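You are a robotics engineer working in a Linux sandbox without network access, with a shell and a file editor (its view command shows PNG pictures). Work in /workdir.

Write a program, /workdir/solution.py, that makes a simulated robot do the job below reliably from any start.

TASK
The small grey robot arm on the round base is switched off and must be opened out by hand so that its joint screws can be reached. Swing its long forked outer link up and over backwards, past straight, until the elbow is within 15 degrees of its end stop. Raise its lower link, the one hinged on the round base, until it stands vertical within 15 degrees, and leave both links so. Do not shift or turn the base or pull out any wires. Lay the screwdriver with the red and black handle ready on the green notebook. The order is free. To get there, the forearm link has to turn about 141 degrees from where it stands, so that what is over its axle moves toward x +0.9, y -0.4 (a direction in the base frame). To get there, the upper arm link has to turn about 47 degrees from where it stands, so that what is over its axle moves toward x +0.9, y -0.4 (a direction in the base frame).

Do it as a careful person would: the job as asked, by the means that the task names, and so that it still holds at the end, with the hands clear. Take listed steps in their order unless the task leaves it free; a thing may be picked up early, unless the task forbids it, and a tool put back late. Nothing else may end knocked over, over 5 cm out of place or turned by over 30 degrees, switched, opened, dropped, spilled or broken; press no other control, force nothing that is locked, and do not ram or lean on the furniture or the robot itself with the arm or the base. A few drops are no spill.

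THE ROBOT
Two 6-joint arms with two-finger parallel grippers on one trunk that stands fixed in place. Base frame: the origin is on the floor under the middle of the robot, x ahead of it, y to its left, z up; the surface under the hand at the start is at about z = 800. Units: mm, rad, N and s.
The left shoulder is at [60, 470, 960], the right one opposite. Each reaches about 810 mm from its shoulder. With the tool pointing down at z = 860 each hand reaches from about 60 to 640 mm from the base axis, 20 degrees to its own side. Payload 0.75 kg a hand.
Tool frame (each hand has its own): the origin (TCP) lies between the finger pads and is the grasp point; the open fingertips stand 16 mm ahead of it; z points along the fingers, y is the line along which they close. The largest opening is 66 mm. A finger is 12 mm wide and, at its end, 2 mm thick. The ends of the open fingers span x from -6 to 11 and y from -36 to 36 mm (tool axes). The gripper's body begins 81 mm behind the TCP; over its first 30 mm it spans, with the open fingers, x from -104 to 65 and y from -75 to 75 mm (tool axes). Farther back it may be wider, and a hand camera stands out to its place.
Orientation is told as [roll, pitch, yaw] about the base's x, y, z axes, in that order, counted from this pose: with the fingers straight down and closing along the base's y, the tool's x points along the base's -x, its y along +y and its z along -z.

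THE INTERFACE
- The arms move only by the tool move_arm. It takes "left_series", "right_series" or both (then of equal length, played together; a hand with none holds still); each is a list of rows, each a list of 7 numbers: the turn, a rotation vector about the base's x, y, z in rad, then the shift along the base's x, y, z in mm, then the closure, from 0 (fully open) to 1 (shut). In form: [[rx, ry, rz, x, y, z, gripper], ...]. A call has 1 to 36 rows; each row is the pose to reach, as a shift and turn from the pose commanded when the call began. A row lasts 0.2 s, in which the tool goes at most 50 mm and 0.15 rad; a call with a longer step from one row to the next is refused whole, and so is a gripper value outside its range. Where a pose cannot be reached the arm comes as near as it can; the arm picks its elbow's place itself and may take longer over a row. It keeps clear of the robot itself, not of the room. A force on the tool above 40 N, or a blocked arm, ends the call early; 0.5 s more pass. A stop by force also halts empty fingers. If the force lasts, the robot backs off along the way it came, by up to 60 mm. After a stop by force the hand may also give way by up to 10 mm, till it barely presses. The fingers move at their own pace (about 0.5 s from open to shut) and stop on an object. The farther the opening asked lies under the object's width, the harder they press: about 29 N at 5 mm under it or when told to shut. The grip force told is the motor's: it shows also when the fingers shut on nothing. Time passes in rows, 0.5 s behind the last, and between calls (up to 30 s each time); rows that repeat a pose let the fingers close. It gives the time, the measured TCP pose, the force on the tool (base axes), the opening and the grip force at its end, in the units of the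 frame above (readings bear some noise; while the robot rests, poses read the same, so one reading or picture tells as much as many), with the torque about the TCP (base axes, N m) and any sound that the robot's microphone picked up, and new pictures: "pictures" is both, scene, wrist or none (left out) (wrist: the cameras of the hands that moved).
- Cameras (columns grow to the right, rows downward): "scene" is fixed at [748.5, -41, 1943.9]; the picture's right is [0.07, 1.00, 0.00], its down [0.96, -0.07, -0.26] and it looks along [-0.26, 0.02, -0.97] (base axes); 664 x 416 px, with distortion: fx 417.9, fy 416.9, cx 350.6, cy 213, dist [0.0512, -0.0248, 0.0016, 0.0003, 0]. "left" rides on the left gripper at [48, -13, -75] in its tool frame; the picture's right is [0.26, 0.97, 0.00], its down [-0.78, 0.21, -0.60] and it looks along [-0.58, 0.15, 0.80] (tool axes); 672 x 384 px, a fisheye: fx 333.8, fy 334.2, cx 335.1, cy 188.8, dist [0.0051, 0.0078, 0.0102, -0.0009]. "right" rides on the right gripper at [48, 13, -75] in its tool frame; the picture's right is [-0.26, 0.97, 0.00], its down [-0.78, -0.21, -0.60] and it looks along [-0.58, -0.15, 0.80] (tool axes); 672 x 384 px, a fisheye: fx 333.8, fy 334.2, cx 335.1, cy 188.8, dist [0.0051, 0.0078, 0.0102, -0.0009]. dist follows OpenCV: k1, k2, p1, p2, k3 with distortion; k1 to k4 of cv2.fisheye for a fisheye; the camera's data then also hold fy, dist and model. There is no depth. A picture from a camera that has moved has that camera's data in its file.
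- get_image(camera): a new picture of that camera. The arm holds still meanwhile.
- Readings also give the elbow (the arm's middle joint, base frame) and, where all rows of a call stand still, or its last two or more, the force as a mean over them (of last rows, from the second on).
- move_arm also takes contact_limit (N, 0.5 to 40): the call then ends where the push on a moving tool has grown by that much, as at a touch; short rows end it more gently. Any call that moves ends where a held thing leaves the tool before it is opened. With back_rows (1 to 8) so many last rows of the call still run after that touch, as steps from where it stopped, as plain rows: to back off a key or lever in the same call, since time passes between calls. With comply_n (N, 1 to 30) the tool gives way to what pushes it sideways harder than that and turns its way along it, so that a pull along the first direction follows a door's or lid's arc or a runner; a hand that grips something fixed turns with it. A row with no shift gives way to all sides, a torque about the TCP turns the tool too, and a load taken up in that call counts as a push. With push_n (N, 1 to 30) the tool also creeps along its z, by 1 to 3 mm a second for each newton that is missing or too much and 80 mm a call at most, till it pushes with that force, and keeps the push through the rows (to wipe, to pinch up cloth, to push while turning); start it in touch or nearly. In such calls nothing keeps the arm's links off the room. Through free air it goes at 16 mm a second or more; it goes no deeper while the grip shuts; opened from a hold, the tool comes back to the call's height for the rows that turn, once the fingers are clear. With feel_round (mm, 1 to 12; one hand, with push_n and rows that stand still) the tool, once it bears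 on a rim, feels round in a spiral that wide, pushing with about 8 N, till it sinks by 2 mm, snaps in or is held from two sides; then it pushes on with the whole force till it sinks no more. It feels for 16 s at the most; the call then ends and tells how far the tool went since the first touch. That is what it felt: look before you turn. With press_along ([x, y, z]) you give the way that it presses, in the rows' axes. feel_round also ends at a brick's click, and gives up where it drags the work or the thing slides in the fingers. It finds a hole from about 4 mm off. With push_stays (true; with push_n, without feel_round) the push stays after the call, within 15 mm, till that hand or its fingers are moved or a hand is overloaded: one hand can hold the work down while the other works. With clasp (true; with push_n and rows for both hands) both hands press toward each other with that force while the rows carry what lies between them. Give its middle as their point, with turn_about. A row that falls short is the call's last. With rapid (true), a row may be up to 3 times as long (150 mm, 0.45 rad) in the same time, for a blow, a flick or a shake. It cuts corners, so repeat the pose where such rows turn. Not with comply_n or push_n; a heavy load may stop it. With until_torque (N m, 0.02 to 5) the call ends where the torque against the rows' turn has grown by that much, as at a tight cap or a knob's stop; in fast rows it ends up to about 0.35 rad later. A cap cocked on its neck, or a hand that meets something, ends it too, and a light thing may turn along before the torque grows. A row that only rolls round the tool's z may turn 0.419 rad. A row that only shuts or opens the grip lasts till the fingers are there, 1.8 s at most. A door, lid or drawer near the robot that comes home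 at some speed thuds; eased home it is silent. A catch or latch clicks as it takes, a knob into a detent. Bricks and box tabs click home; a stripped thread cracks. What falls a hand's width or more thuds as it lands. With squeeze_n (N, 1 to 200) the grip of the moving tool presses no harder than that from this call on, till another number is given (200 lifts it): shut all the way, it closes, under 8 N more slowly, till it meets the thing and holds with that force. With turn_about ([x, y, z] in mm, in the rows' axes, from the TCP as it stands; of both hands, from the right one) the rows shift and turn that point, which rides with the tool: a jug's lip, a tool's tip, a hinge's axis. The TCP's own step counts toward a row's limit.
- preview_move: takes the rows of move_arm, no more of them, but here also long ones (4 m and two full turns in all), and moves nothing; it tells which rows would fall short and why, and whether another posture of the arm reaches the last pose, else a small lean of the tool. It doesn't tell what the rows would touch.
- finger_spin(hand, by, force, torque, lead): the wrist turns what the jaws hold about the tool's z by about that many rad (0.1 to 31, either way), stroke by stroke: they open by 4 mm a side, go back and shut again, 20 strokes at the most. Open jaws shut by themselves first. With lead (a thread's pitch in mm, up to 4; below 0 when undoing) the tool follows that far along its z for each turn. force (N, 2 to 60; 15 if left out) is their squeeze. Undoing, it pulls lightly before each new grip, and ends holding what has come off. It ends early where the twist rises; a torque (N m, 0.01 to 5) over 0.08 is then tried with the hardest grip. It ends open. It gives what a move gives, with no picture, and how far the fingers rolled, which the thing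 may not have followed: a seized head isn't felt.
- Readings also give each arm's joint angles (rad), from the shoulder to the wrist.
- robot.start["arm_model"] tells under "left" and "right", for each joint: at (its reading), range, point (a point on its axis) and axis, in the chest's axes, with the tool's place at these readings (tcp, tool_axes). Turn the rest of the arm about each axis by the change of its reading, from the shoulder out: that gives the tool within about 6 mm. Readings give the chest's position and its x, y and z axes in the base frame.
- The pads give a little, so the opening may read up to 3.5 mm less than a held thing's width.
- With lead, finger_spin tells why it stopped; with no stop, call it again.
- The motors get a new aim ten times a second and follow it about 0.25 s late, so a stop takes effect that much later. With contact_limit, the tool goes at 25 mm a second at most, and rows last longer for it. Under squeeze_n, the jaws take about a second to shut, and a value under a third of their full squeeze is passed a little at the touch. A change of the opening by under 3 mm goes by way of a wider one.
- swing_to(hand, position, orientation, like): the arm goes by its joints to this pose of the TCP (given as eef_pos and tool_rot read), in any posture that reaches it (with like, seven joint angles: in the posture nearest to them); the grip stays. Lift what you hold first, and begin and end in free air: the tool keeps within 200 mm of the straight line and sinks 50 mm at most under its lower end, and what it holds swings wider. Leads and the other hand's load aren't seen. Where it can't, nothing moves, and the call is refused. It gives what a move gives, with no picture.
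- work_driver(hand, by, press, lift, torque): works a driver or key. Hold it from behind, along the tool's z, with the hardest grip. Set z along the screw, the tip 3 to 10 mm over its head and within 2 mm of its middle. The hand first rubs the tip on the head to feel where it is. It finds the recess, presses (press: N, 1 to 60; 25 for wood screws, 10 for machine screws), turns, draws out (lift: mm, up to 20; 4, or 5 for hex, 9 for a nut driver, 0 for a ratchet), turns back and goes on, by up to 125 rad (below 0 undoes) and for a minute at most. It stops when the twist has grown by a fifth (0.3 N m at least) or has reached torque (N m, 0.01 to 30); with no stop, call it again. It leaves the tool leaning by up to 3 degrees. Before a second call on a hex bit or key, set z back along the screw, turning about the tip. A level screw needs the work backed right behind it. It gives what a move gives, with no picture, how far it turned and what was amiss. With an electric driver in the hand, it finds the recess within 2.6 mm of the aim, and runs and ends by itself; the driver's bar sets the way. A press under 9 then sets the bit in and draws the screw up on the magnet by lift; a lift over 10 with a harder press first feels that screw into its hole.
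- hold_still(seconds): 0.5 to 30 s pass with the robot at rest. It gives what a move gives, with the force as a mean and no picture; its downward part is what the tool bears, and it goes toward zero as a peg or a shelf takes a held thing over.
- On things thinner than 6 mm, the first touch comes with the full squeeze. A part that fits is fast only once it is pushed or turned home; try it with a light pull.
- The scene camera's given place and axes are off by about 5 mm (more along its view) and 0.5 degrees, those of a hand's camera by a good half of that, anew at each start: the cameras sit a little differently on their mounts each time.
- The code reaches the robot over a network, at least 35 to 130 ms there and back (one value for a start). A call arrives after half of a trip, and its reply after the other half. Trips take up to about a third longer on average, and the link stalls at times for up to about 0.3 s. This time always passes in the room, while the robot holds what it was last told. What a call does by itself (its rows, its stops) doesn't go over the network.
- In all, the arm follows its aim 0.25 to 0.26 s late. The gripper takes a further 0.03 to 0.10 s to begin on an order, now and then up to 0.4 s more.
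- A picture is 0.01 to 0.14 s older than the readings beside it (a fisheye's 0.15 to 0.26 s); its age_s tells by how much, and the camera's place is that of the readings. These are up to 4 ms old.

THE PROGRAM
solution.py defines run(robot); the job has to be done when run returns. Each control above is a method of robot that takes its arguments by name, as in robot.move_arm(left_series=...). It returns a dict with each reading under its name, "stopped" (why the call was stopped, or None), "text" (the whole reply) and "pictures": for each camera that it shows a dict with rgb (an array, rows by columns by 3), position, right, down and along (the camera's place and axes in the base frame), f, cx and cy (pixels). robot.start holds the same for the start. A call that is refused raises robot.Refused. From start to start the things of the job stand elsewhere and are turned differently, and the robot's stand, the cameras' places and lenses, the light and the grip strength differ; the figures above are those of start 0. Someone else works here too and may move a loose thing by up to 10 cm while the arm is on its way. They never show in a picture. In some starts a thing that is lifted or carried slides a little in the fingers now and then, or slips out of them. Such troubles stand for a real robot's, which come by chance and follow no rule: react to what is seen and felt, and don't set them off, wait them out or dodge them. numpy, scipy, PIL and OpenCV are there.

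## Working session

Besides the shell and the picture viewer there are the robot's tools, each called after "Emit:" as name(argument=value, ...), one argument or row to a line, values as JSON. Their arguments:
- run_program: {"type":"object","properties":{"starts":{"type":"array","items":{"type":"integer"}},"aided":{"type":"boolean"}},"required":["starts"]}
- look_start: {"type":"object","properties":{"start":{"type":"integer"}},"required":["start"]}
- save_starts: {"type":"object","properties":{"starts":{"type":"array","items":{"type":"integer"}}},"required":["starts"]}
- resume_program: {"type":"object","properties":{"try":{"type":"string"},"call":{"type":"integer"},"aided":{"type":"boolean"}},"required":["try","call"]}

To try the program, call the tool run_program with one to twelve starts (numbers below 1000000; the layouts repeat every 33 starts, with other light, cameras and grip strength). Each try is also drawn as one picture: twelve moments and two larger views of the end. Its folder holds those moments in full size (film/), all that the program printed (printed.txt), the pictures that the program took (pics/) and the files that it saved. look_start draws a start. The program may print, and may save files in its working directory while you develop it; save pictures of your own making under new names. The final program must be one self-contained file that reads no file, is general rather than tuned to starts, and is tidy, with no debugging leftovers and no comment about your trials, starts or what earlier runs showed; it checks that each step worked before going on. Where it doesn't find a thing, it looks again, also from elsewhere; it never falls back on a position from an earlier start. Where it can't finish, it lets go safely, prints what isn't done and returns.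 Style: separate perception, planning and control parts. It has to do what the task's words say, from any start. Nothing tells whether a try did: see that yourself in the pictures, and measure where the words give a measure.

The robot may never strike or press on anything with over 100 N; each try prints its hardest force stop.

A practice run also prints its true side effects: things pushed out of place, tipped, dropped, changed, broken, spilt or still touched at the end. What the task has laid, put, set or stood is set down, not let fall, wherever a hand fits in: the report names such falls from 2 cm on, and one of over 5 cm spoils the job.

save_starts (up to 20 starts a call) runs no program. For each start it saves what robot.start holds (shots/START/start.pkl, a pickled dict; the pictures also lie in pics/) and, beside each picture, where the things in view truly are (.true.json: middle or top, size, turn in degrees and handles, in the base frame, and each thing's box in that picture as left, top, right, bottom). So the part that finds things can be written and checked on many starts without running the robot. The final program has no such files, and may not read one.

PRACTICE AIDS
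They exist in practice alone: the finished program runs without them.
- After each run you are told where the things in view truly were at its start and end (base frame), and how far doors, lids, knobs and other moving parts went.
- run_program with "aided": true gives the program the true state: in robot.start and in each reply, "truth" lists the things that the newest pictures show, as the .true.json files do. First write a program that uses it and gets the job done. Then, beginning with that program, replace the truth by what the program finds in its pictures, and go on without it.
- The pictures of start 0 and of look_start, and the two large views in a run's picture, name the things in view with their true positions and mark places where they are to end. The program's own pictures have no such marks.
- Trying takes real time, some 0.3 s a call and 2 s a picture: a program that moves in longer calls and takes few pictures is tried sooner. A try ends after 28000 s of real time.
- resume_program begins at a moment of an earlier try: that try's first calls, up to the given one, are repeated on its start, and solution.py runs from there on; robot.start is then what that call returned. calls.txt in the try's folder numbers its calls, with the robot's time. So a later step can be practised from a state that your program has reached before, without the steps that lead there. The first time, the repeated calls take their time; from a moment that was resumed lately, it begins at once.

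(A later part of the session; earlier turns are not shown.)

View /workdir/dev/lost.png

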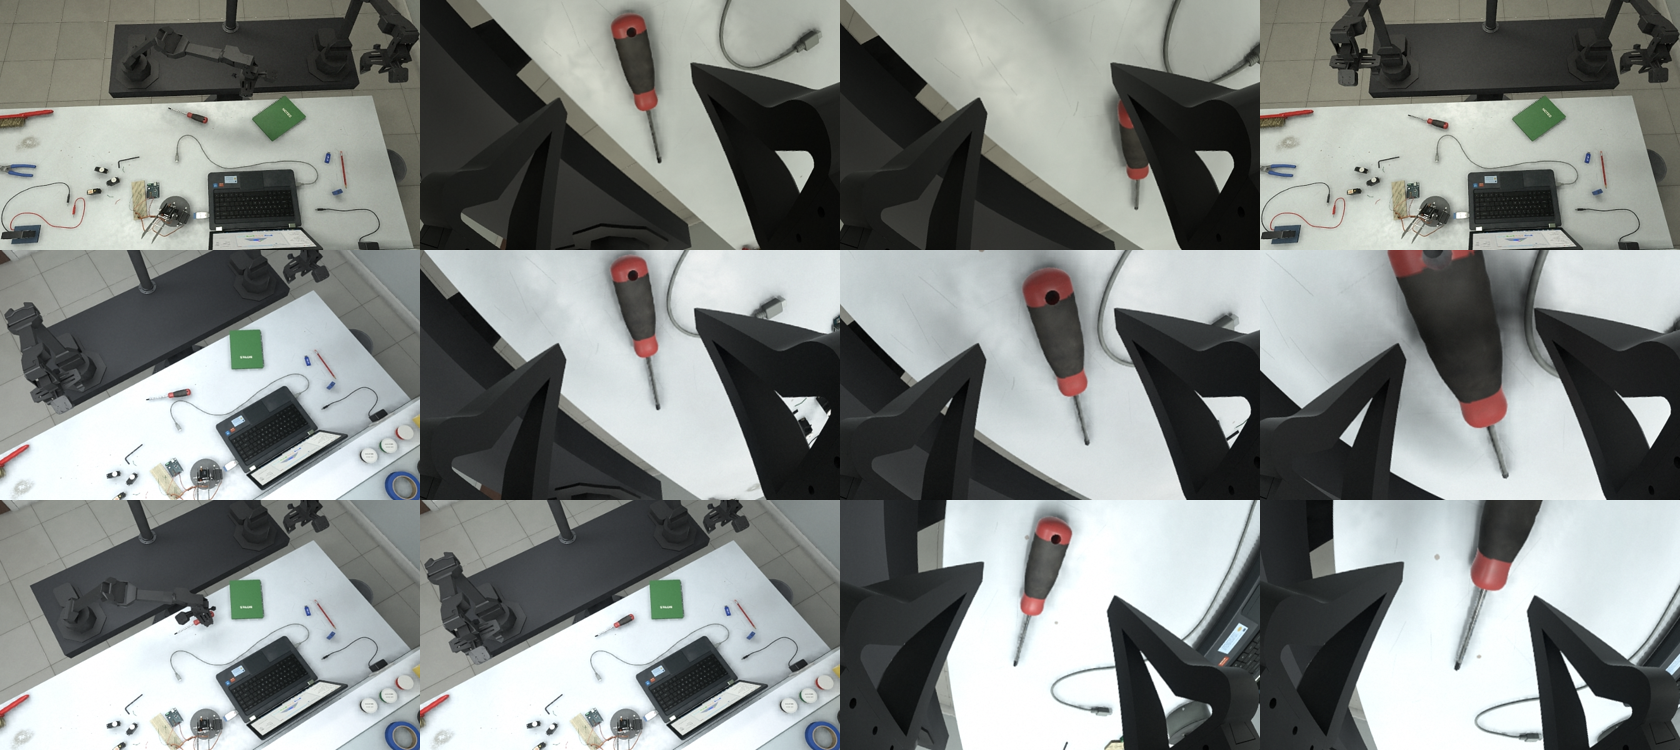

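Emit:
run_program(
  starts=[222,223,224,225,226,227,228,229,230,4571,88213,650317],
)

```text
start 222: the program ran to its end; ended at 195 s after 192 calls; force stops 0; side effects: none; picture: runs/020_start222/film.png
truly, at the start (base frame, mm): forearm link middle [696.0, -251.0, 938.0], turned to 39.0 degrees (shut 0.0, open 180.0); upper arm link middle [742.0, -276.0, 903.0], turned to 42.8 degrees (shut 15.0, open 165.0); cross screwdriver middle [396.0, -237.0, 816.0], turned -128.0 degrees; notebook middle [365.0, 39.0, 806.0], turned 106.0 degrees; square usb plug middle [515.0, -282.0, 806.0], turned -90.0 degrees; usb stick middle [552.0, 394.0, 804.0], turned -110.0 degrees
truly, at the end (base frame, mm): forearm link middle [783.0, -293.0, 990.0], turned to 180.0 degrees (shut 0.0, open 180.0); upper arm link middle [777.0, -293.0, 920.0], turned to 89.2 degrees (shut 15.0, open 165.0); cross screwdriver middle [370.0, 39.0, 828.0], turned 16.0 degrees; notebook middle [365.0, 39.0, 806.0], turned 106.0 degrees; usb stick middle [552.0, 394.0, 804.0], turned -110.0 degrees; hex key middle [530.0, -495.0, 802.0], turned -80.0 degrees
truly, parts that move: forearm link turns from 0 (shut) to 180 (open) degrees: 39 at the start, 39 to 180 on the way, 180 at the end; upper arm link turns from 15 (shut) to 165 (open) degrees: 42.8 at the start, 42.8 to 89.2 on the way, 89.2 at the end; board socket slides from 0 (shut) to 0 (open) mm: -0 at the start, -0 to -0 on the way, -0 at the end; arm turntable turns from 0 (shut) to 180 (open) degrees: 150 at the start, 149.5 to 150.3 on the way, 150.3 at the end; reset button slides from 0 (shut) to 1 (open) mm: -0 at the start, -0 to -0 on the way, -0 at the end; right arrow key slides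 from 0 (shut) to 2 (open) mm: -0 at the start, -0 to -0 on the way, -0 at the end; end key slides from 0 (shut) to 2 (open) mm: -0 at the start, -0 to -0 on the way, -0 at the end; down arrow key slides from 0 (shut) to 2 (open) mm: -0 at the start, -0 to -0 on the way, -0 at the end
Done: opening out the small arm
Done: laying the screwdriver on the notebook

start 223: the program ran to its end; ended at 198 s after 198 calls; force stops 0; side effects: none; picture: runs/020_start223/film.png
truly, at the start (base frame, mm): forearm link middle [696.0, -351.0, 938.0], turned to 39.0 degrees (shut 0.0, open 180.0); upper arm link middle [742.0, -376.0, 903.0], turned to 42.8 degrees (shut 15.0, open 165.0); cross screwdriver middle [319.0, -154.0, 815.0], turned 42.0 degrees; notebook middle [420.0, 61.0, 806.0], turned 2.0 degrees; square usb plug middle [515.0, -382.0, 806.0], turned -90.0 degrees
truly, at the end (base frame, mm): forearm link middle [784.0, -393.0, 990.0], turned to 180.0 degrees (shut 0.0, open 180.0); upper arm link middle [777.0, -393.0, 920.0], turned to 89.4 degrees (shut 15.0, open 165.0); cross screwdriver middle [423.0, 62.0, 828.0], turned 77.0 degrees; notebook middle [420.0, 61.0, 806.0], turned 2.0 degrees; square usb plug middle [515.0, -382.0, 806.0], turned -90.0 degrees
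truly, parts that move: forearm link turns from 0 (shut) to 180 (open) degrees: 39 at the start, 39 to 180 on the way, 180 at the end; upper arm link turns from 15 (shut) to 165 (open) degrees: 42.8 at the start, 42.8 to 89.4 on the way, 89.4 at the end; arm turntable turns from 0 (shut) to 180 (open) degrees: 150 at the start, 148.7 to 150 on the way, 149.7 at the end; board socket slides from 0 (shut) to 0 (open) mm: -0 at the start, -0 to -0 on the way, -0 at the end; reset button slides from 0 (shut) to 1 (open) mm: -0 at the start, -0 to -0 on the way, -0 at the end; right arrow key slides from 0 (shut) to 2 (open) mm: -0 at the start, -0 to -0 on the way, -0 at the end; end key slides from 0 (shut) to 2 (open) mm: -0 at the start, -0 to -0 on the way, -0 at the end; down arrow key slides from 0 (shut) to 2 (open) mm: -0 at the start, -0 to -0 on the way, -0 at the end
Done: opening out the small arm
Done: laying the screwdriver on the notebook

start 224: the program ran to its end; ended at 196 s after 196 calls; force stops 0; side effects: none; picture: runs/020_start224/film.png
truly, at the start (base frame, mm): forearm link middle [696.0, -301.0, 938.0], turned to 39.0 degrees (shut 0.0, open 180.0); upper arm link middle [742.0, -326.0, 903.0], turned to 42.8 degrees (shut 15.0, open 165.0); cross screwdriver middle [365.0, -144.0, 815.0], turned 17.0 degrees; notebook middle [332.0, 138.0, 806.0], turned -168.0 degrees; square usb plug middle [515.0, -332.0, 806.0], turned -90.0 degrees
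truly, at the end (base frame, mm): forearm link middle [781.0, -343.0, 990.0], turned to 180.0 degrees (shut 0.0, open 180.0); upper arm link middle [776.0, -343.0, 920.0], turned to 88.3 degrees (shut 15.0, open 165.0); cross screwdriver middle [333.0, 142.0, 828.0], turned 102.0 degrees; notebook middle [332.0, 138.0, 806.0], turned -168.0 degrees; hex key middle [530.0, -545.0, 802.0], turned -80.0 degrees
truly, parts that move: forearm link turns from 0 (shut) to 180 (open) degrees: 39 at the start, 39 to 180 on the way, 180 at the end; upper arm link turns from 15 (shut) to 165 (open) degrees: 42.8 at the start, 42.8 to 88.3 on the way, 88.3 at the end; board socket slides from 0 (shut) to 0 (open) mm: -0 at the start, -0 to -0 on the way, -0 at the end; reset button slides from 0 (shut) to 1 (open) mm: -0 at the start, -0 to -0 on the way, -0 at the end; arm turntable turns from 0 (shut) to 180 (open) degrees: 150 at the start, 147.2 to 150 on the way, 148.1 at the end; right arrow key slides from 0 (shut) to 2 (open) mm: -0 at the start, -0 to -0 on the way, -0 at the end; end key slides from 0 (shut) to 2 (open) mm: -0 at the start, -0 to -0 on the way, -0 at the end; down arrow key slides from 0 (shut) to 2 (open) mm: -0 at the start, -0 to -0 on the way, -0 at the end
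Done: opening out the small arm
Done: laying the screwdriver on the notebook

start 225: the program ran to its end; ended at 232 s after 223 calls; force stops 0; side effects: none; picture: runs/020_start225/film.png
truly, at the start (base frame, mm): forearm link middle [696.0, -301.0, 938.0], turned to 39.0 degrees (shut 0.0, open 180.0); upper arm link middle [742.0, -326.0, 903.0], turned to 42.8 degrees (shut 15.0, open 165.0); cross screwdriver middle [368.0, -132.0, 815.0], turned 47.0 degrees; notebook middle [318.0, 108.0, 806.0], turned 22.0 degrees; square usb plug middle [515.0, -332.0, 806.0], turned -90.0 degrees
truly, at the end (base frame, mm): forearm link middle [783.0, -343.0, 990.0], turned to 180.0 degrees (shut 0.0, open 180.0); upper arm link middle [777.0, -343.0, 920.0], turned to 89.2 degrees (shut 15.0, open 165.0); cross screwdriver middle [327.0, 112.0, 828.0], turned 97.0 degrees; notebook middle [318.0, 108.0, 806.0], turned 22.0 degrees; hex key middle [530.0, -545.0, 802.0], turned -80.0 degrees
truly, parts that move: forearm link turns from 0 (shut) to 180 (open) degrees: 39 at the start, 39 to 180 on the way, 180 at the end; upper arm link turns from 15 (shut) to 165 (open) degrees: 42.8 at the start, 42.8 to 89.2 on the way, 89.2 at the end; board socket slides from 0 (shut) to 0 (open) mm: -0 at the start, -0 to -0 on the way, -0 at the end; arm turntable turns from 0 (shut) to 180 (open) degrees: 150 at the start, 149.4 to 150.5 on the way, 150.5 at the end; reset button slides from 0 (shut) to 1 (open) mm: -0 at the start, -0 to -0 on the way, -0 at the end; right arrow key slides from 0 (shut) to 2 (open) mm: -0 at the start, -0 to -0 on the way, -0 at the end; end key slides from 0 (shut) to 2 (open) mm: -0 at the start,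 -0 to -0 on the way, -0 at the end; down arrow key slides from 0 (shut) to 2 (open) mm: -0 at the start, -0 to -0 on the way, -0 at the end
Trouble: the screwdriver slipped out
Done: opening out the small arm
Done: laying the screwdriver on the notebook

start 226: the program ran to its end; ended at 204 s after 193 calls; force stops 0; side effects: none; picture: runs/020_start226/film.png
truly, at the start (base frame, mm): forearm link middle [696.0, -251.0, 938.0], turned to 39.0 degrees (shut 0.0, open 180.0); upper arm link middle [742.0, -276.0, 903.0], turned to 42.8 degrees (shut 15.0, open 165.0); cross screwdriver middle [351.0, -177.0, 815.0], turned 171.0 degrees; notebook middle [323.0, 140.0, 806.0], turned -22.0 degrees; square usb plug middle [515.0, -282.0, 806.0], turned -90.0 degrees; hex key middle [530.0, -495.0, 802.0], turned -80.0 degrees; usb stick middle [552.0, 394.0, 804.0], turned -110.0 degrees
truly, at the end (base frame, mm): forearm link middle [781.0, -293.0, 990.0], turned to 180.0 degrees (shut 0.0, open 180.0); upper arm link middle [776.0, -293.0, 920.0], turned to 88.4 degrees (shut 15.0, open 165.0); cross screwdriver middle [324.0, 144.0, 828.0], turned 67.0 degrees; notebook middle [323.0, 140.0, 806.0], turned -22.0 degrees; hex key middle [530.0, -495.0, 802.0], turned -80.0 degrees; usb stick middle [552.0, 394.0, 804.0], turned -110.0 degrees
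truly, parts that move: forearm link turns from 0 (shut) to 180 (open) degrees: 39 at the start, 39 to 180 on the way, 180 at the end; upper arm link turns from 15 (shut) to 165 (open) degrees: 42.8 at the start, 42.8 to 88.4 on the way, 88.4 at the end; arm turntable turns from 0 (shut) to 180 (open) degrees: 150 at the start, 147.9 to 150.1 on the way, 148.3 at the end; board socket slides from 0 (shut) to 0 (open) mm: -0 at the start, -0 to -0 on the way, -0 at the end; reset button slides from 0 (shut) to 1 (open) mm: -0 at the start, -0 to -0 on the way, -0 at the end; right arrow key slides from 0 (shut) to 2 (open) mm: -0 at the start, -0 to -0 on the way, -0 at the end; end key slides from 0 (shut) to 2 (open) mm: -0 at the start, -0 to -0 on the way, -0 at the end; down arrow key slides from 0 (shut) to 2 (open) mm: -0 at the start, -0 to -0 on the way, -0 at the end
Done: opening out the small arm
Done: laying the screwdriver on the notebook

start 227: the program ran to its end; ended at 219 s after 203 calls; force stops 0; side effects: none; picture: runs/020_start227/film.png
truly, at the start (base frame, mm): forearm link middle [696.0, -251.0, 938.0], turned to 39.0 degrees (shut 0.0, open 180.0); upper arm link middle [742.0, -276.0, 903.0], turned to 42.8 degrees (shut 15.0, open 165.0); cross screwdriver middle [303.0, -141.0, 815.0], turned -33.0 degrees; notebook middle [397.0, 206.0, 806.0], turned -157.0 degrees; square usb plug middle [515.0, -282.0, 806.0], turned -90.0 degrees; usb stick middle [552.0, 394.0, 804.0], turned -110.0 degrees
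truly, at the end (base frame, mm): forearm link middle [781.0, -292.0, 990.0], turned to 180.0 degrees (shut 0.0, open 180.0); upper arm link middle [776.0, -293.0, 920.0], turned to 88.1 degrees (shut 15.0, open 165.0); cross screwdriver middle [396.0, 212.0, 828.0], turned -69.0 degrees; notebook middle [397.0, 206.0, 806.0], turned -157.0 degrees; hex key middle [530.0, -495.0, 802.0], turned -80.0 degrees
truly, parts that move: forearm link turns from 0 (shut) to 180 (open) degrees: 39 at the start, 39 to 180 on the way, 180 at the end; upper arm link turns from 15 (shut) to 165 (open) degrees: 42.8 at the start, 42.8 to 88.1 on the way, 88.1 at the end; board socket slides from 0 (shut) to 0 (open) mm: -0 at the start, -0 to -0 on the way, -0 at the end; arm turntable turns from 0 (shut) to 180 (open) degrees: 150 at the start, 148.1 to 150.2 on the way, 148.6 at the end; reset button slides from 0 (shut) to 1 (open) mm: -0 at the start, -0 to -0 on the way, -0 at the end; right arrow key slides from 0 (shut) to 2 (open) mm: -0 at the start, -0 to -0 on the way, -0 at the end; end key slides from 0 (shut) to 2 (open) mm: -0 at the start, -0 to -0 on the way, -0 at the end; down arrow key slides from 0 (shut) to 2 (open) mm: -0 at the start, -0 to -0 on the way, -0 at the end
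Done: opening out the small arm
Done: laying the screwdriver on the notebook

start 228: the program ran to its end; ended at 249 s after 226 calls; force stops 0; side effects: none; picture: runs/020_start228/film.png
truly, at the start (base frame, mm): forearm link middle [696.0, -251.0, 938.0], turned to 39.0 degrees (shut 0.0, open 180.0); upper arm link middle [742.0, -276.0, 903.0], turned to 42.8 degrees (shut 15.0, open 165.0); cross screwdriver middle [321.0, -168.0, 815.0], turned -22.0 degrees; notebook middle [419.0, 167.0, 806.0], turned -2.0 degrees; square usb plug middle [515.0, -282.0, 806.0], turned -90.0 degrees; usb stick middle [552.0, 394.0, 804.0], turned -110.0 degrees
truly, at the end (base frame, mm): forearm link middle [782.0, -292.0, 990.0], turned to 180.0 degrees (shut 0.0, open 180.0); upper arm link middle [777.0, -292.0, 920.0], turned to 88.2 degrees (shut 15.0, open 165.0); cross screwdriver middle [423.0, 169.0, 828.0], turned -95.0 degrees; notebook middle [419.0, 167.0, 806.0], turned -2.0 degrees; hex key middle [530.0, -495.0, 802.0], turned -80.0 degrees
truly, parts that move: forearm link turns from 0 (shut) to 180 (open) degrees: 39 at the start, 39 to 180 on the way, 180 at the end; upper arm link turns from 15 (shut) to 165 (open) degrees: 42.8 at the start, 42.8 to 88.2 on the way, 88.2 at the end; arm turntable turns from 0 (shut) to 180 (open) degrees: 150 at the start, 149.5 to 150.6 on the way, 150.6 at the end; board socket slides from 0 (shut) to 0 (open) mm: -0 at the start, -0 to -0 on the way, -0 at the end; reset button slides from 0 (shut) to 1 (open) mm: -0 at the start, -0 to -0 on the way, -0 at the end; right arrow key slides from 0 (shut) to 2 (open) mm: -0 at the start, -0 to -0 on the way, -0 at the end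; end key slides from 0 (shut) to 2 (open) mm: -0 at the start, -0 to -0 on the way, -0 at the end; down arrow key slides from 0 (shut) to 2 (open) mm: -0 at the start, -0 to -0 on the way, -0 at the end
Done: opening out the small arm
Done: laying the screwdriver on the notebook

start 229: the program ran to its end; ended at 202 s after 197 calls; force stops 0; side effects: none; picture: runs/020_start229/film.png
truly, at the start (base frame, mm): forearm link middle [696.0, -301.0, 938.0], turned to 39.0 degrees (shut 0.0, open 180.0); upper arm link middle [742.0, -326.0, 903.0], turned to 42.8 degrees (shut 15.0, open 165.0); cross screwdriver middle [393.0, -217.0, 815.0], turned 93.0 degrees; notebook middle [339.0, 134.0, 806.0], turned 134.0 degrees; square usb plug middle [515.0, -332.0, 806.0], turned -90.0 degrees
truly, at the end (base frame, mm): forearm link middle [780.0, -343.0, 990.0], turned to 180.0 degrees (shut 0.0, open 180.0); upper arm link middle [776.0, -343.0, 920.0], turned to 87.9 degrees (shut 15.0, open 165.0); cross screwdriver middle [342.0, 138.0, 828.0], turned 45.0 degrees; notebook middle [339.0, 134.0, 806.0], turned 134.0 degrees; hex key middle [530.0, -545.0, 802.0], turned -80.0 degrees
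truly, parts that move: forearm link turns from 0 (shut) to 180 (open) degrees: 39 at the start, 39 to 180 on the way, 180 at the end; upper arm link turns from 15 (shut) to 165 (open) degrees: 42.8 at the start, 42.8 to 87.9 on the way, 87.9 at the end; board socket slides from 0 (shut) to 0 (open) mm: -0 at the start, -0 to -0 on the way, -0 at the end; arm turntable turns from 0 (shut) to 180 (open) degrees: 150 at the start, 147.3 to 150.4 on the way, 147.6 at the end; reset button slides from 0 (shut) to 1 (open) mm: -0 at the start, -0 to -0 on the way, -0 at the end; right arrow key slides from 0 (shut) to 2 (open) mm: -0 at the start, -0 to -0 on the way, -0 at the end; end key slides from 0 (shut) to 2 (open) mm: -0 at the start, -0 to -0 on the way, -0 at the end; down arrow key slides from 0 (shut) to 2 (open) mm: -0 at the start, -0 to -0 on the way, -0 at the end
Done: opening out the small arm
Done: laying the screwdriver on the notebook

start 230: the program ran to its end; ended at 197 s after 189 calls; force stops 0; side effects: none; picture: runs/020_start230/film.png
truly, at the start (base frame, mm): forearm link middle [696.0, -251.0, 938.0], turned to 39.0 degrees (shut 0.0, open 180.0); upper arm link middle [742.0, -276.0, 903.0], turned to 42.8 degrees (shut 15.0, open 165.0); cross screwdriver middle [354.0, -207.0, 815.0], turned -125.0 degrees; notebook middle [331.0, 42.0, 806.0], turned 56.0 degrees; square usb plug middle [515.0, -282.0, 806.0], turned -90.0 degrees; usb stick middle [552.0, 394.0, 804.0], turned -110.0 degrees
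truly, at the end (base frame, mm): forearm link middle [782.0, -292.0, 990.0], turned to 180.0 degrees (shut 0.0, open 180.0); upper arm link middle [777.0, -292.0, 920.0], turned to 88.4 degrees (shut 15.0, open 165.0); cross screwdriver middle [329.0, 40.0, 828.0], turned 147.0 degrees; notebook middle [331.0, 42.0, 806.0], turned 56.0 degrees; hex key middle [530.0, -495.0, 802.0], turned -80.0 degrees; usb stick middle [552.0, 394.0, 804.0], turned -110.0 degrees
truly, parts that move: forearm link turns from 0 (shut) to 180 (open) degrees: 39 at the start, 39 to 180 on the way, 180 at the end; upper arm link turns from 15 (shut) to 165 (open) degrees: 42.8 at the start, 42.8 to 88.4 on the way, 88.4 at the end; board socket slides from 0 (shut) to 0 (open) mm: -0 at the start, -0 to -0 on the way, -0 at the end; arm turntable turns from 0 (shut) to 180 (open) degrees: 150 at the start, 149.7 to 150.7 on the way, 150.3 at the end; reset button slides from 0 (shut) to 1 (open) mm: -0 at the start, -0 to -0 on the way, -0 at the end; right arrow key slides from 0 (shut) to 2 (open) mm: -0 at the start, -0 to -0 on the way, -0 at the end; end key slides from 0 (shut) to 2 (open) mm: -0 at the start, -0 to -0 on the way, -0 at the end; down arrow key slides from 0 (shut) to 2 (open) mm: -0 at the start, -0 to -0 on the way, -0 at the end
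Done: opening out the small arm
Done: laying the screwdriver on the notebook

start 4571: the program ran to its end; ended at 245 s after 234 calls; force stops 0; side effects: none; picture: runs/020_start4571/film.png
truly, at the start (base frame, mm): forearm link middle [696.0, -201.0, 938.0], turned to 39.0 degrees (shut 0.0, open 180.0); upper arm link middle [742.0, -226.0, 903.0], turned to 42.8 degrees (shut 15.0, open 165.0); cross screwdriver middle [367.0, -198.0, 815.0], turned -111.0 degrees; notebook middle [346.0, 237.0, 806.0], turned -119.0 degrees; square usb plug middle [515.0, -232.0, 806.0], turned -90.0 degrees; usb stick middle [552.0, 444.0, 804.0], turned -110.0 degrees
truly, at the end (base frame, mm): forearm link middle [781.0, -243.0, 990.0], turned to 180.0 degrees (shut 0.0, open 180.0); upper arm link middle [776.0, -243.0, 920.0], turned to 87.9 degrees (shut 15.0, open 165.0); cross screwdriver middle [340.0, 238.0, 828.0], turned -28.0 degrees; notebook middle [346.0, 237.0, 806.0], turned -119.0 degrees; usb stick middle [552.0, 444.0, 804.0], turned -110.0 degrees; hex key middle [530.0, -445.0, 802.0], turned -80.0 degrees
truly, parts that move: forearm link turns from 0 (shut) to 180 (open) degrees: 39 at the start, 39 to 180 on the way, 180 at the end; upper arm link turns from 15 (shut) to 165 (open) degrees: 42.8 at the start, 42.8 to 87.9 on the way, 87.9 at the end; board socket slides from 0 (shut) to 0 (open) mm: -0 at the start, -0 to -0 on the way, -0 at the end; arm turntable turns from 0 (shut) to 180 (open) degrees: 150 at the start, 146.9 to 150.5 on the way, 147.6 at the end; reset button slides from 0 (shut) to 1 (open) mm: -0 at the start, -0 to -0 on the way, -0 at the end; right arrow key slides from 0 (shut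) to 2 (open) mm: -0 at the start, -0 to -0 on the way, -0 at the end; end key slides from 0 (shut) to 2 (open) mm: -0 at the start, -0 to -0 on the way, -0 at the end; down arrow key slides from 0 (shut) to 2 (open) mm: -0 at the start, -0 to -0 on the way, -0 at the end
Done: opening out the small arm
Done: laying the screwdriver on the notebook

start 88213: the program ran to its end; ended at 198 s after 191 calls; force stops 0; side effects: none; picture: runs/020_start88213/film.png
truly, at the start (base frame, mm): forearm link middle [696.0, -301.0, 938.0], turned to 39.0 degrees (shut 0.0, open 180.0); upper arm link middle [742.0, -326.0, 903.0], turned to 42.8 degrees (shut 15.0, open 165.0); cross screwdriver middle [279.0, -213.0, 815.0], turned -115.0 degrees; notebook middle [316.0, 71.0, 806.0], turned -99.0 degrees; square usb plug middle [515.0, -332.0, 806.0], turned -90.0 degrees
truly, at the end (base frame, mm): forearm link middle [781.0, -343.0, 990.0], turned to 180.0 degrees (shut 0.0, open 180.0); upper arm link middle [776.0, -343.0, 920.0], turned to 88.4 degrees (shut 15.0, open 165.0); cross screwdriver middle [318.0, 68.0, 828.0], turned -7.0 degrees; notebook middle [316.0, 71.0, 806.0], turned -99.0 degrees; hex key middle [530.0, -545.0, 802.0], turned -80.0 degrees
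truly, parts that move: forearm link turns from 0 (shut) to 180 (open) degrees: 39 at the start, 39 to 180 on the way, 180 at the end; upper arm link turns from 15 (shut) to 165 (open) degrees: 42.8 at the start, 42.8 to 88.4 on the way, 88.4 at the end; arm turntable turns from 0 (shut) to 180 (open) degrees: 150 at the start, 147.4 to 150.4 on the way, 147.9 at the end; board socket slides from 0 (shut) to 0 (open) mm: -0 at the start, -0 to -0 on the way, -0 at the end; reset button slides from 0 (shut) to 1 (open) mm: -0 at the start, -0 to -0 on the way, -0 at the end; right arrow key slides from 0 (shut) to 2 (open) mm: -0 at the start, -0 to -0 on the way, -0 at the end; end key slides from 0 (shut) to 2 (open) mm: -0 at the start, -0 to -0 on the way, -0 at the end; down arrow key slides from 0 (shut) to 2 (open) mm: -0 at the start, -0 to -0 on the way, -0 at the end
Done: opening out the small arm
Done: laying the screwdriver on the notebook

start 650317: the program ran to its end; ended at 193 s after 191 calls; force stops 0; side effects: none; picture: runs/020_start650317/film.png
truly, at the start (base frame, mm): forearm link middle [696.0, -251.0, 938.0], turned to 39.0 degrees (shut 0.0, open 180.0); upper arm link middle [742.0, -276.0, 903.0], turned to 42.8 degrees (shut 15.0, open 165.0); cross screwdriver middle [341.0, -177.0, 815.0], turned -155.0 degrees; notebook middle [339.0, 150.0, 806.0], turned -156.0 degrees; square usb plug middle [515.0, -282.0, 806.0], turned -90.0 degrees; usb stick middle [552.0, 394.0, 804.0], turned -110.0 degrees
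truly, at the end (base frame, mm): forearm link middle [784.0, -293.0, 990.0], turned to 180.0 degrees (shut 0.0, open 180.0); upper arm link middle [778.0, -293.0, 920.0], turned to 89.6 degrees (shut 15.0, open 165.0); cross screwdriver middle [341.0, 154.0, 828.0], turned 100.0 degrees; notebook middle [339.0, 150.0, 806.0], turned -156.0 degrees; hex key middle [530.0, -495.0, 802.0], turned -80.0 degrees; usb stick middle [552.0, 394.0, 804.0], turned -110.0 degrees
truly, parts that move: forearm link turns from 0 (shut) to 180 (open) degrees: 39 at the start, 39 to 180 on the way, 180 at the end; upper arm link turns from 15 (shut) to 165 (open) degrees: 42.8 at the start, 42.8 to 89.6 on the way, 89.6 at the end; arm turntable turns from 0 (shut) to 180 (open) degrees: 150 at the start, 149.7 to 150.5 on the way, 150.5 at the end; board socket slides from 0 (shut) to 0 (open) mm: -0 at the start, -0 to -0 on the way, -0 at the end; reset button slides from 0 (shut) to 1 (open) mm: -0 at the start, -0 to -0 on the way, -0 at the end; right arrow key slides from 0 (shut) to 2 (open) mm: -0 at the start, -0 to -0 on the way, -0 at the end; end key slides from 0 (shut) to 2 (open) mm: -0 at the start, -0 to -0 on the way, -0 at the end; down arrow key slides from 0 (shut) to 2 (open) mm: -0 at the start, -0 to -0 on the way, -0 at the end
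Done: opening out the small arm
Done: laying the screwdriver on the notebook
```

```bash
cd /workdir; cmp solution.py runs/020_start650317/solution.py && cmp solution.py runs/018_start198/solution.py && echo same; grep -H "Trouble\|NOT" runs/018_*/printed.txt runs/019_*/printed.txt runs/020_*/printed.txt | cut -c1-150; grep -c "^Done" runs/0{18,19,20}_*/printed.txt | cut -d: -f2 | sort | uniq -c; grep -nE "open\(|pickle|truth|imwrite|import " solution.py
```

```text
same
runs/018_start208/printed.txt:Trouble: the screwdriver slipped out
runs/019_start212/printed.txt:Trouble: the screwdriver is no longer in view
runs/019_start212/printed.txt:Trouble: the screwdriver slipped out
runs/019_start212/printed.txt:Trouble: stopped in row 5 (right hand): the held thing left the tool; the commanded pose is now the measured one
runs/019_start215/printed.txt:Trouble: the screwdriver is no longer in view
runs/020_start225/printed.txt:Trouble: the screwdriver slipped out
     36 2
5:from itertools import product
7:import cv2
8:import numpy as np
9:from scipy.spatial.transform import Rotation
934:def stands_open(arm):
1110:        if not stands_open(self.belief['arm']):
1121:                and stands_open(self.belief['arm']))
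```

View /workdir/runs/020_start229/film.png

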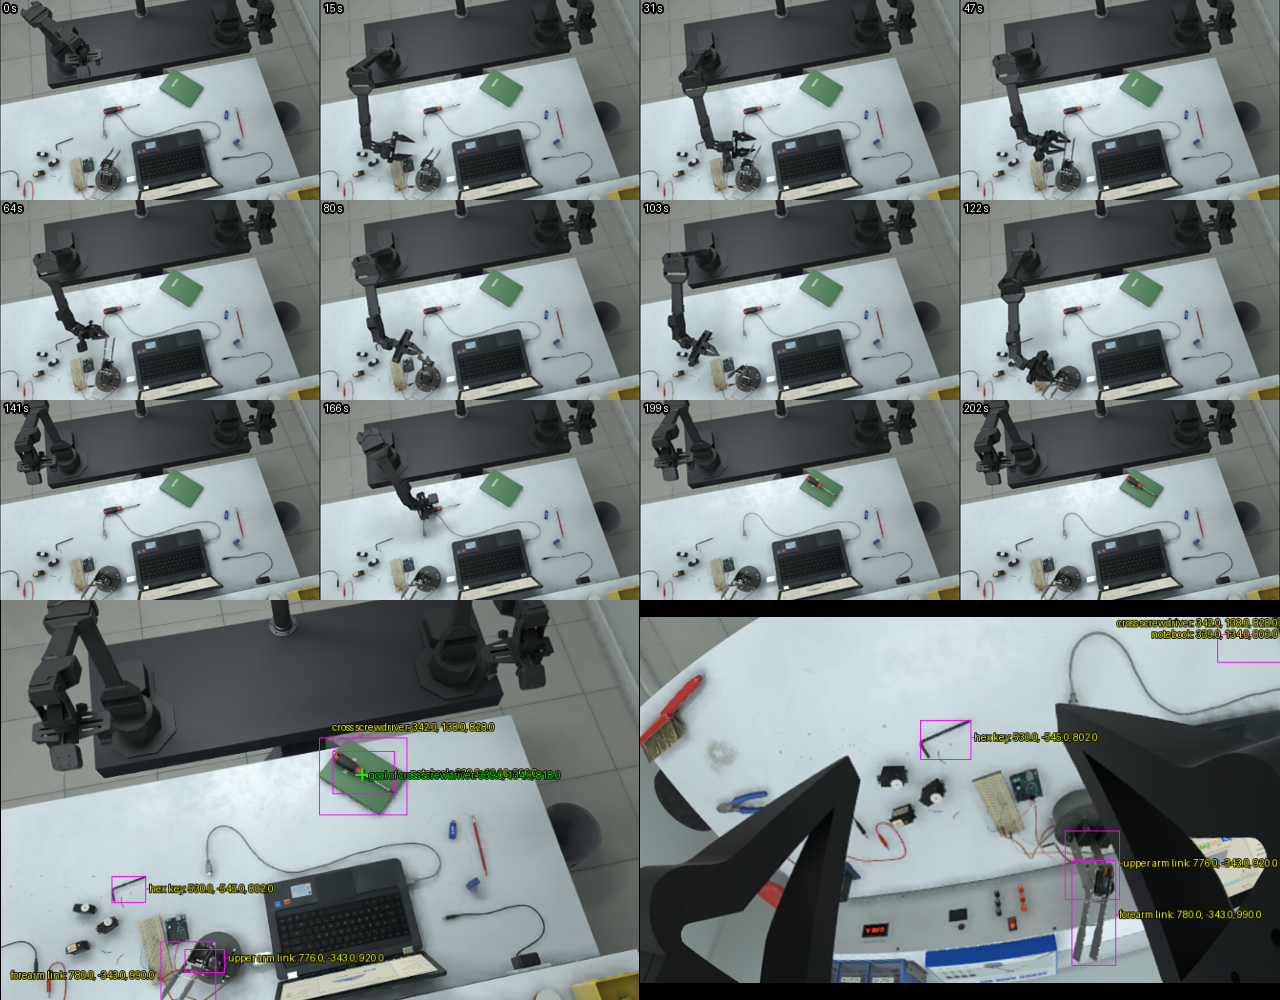

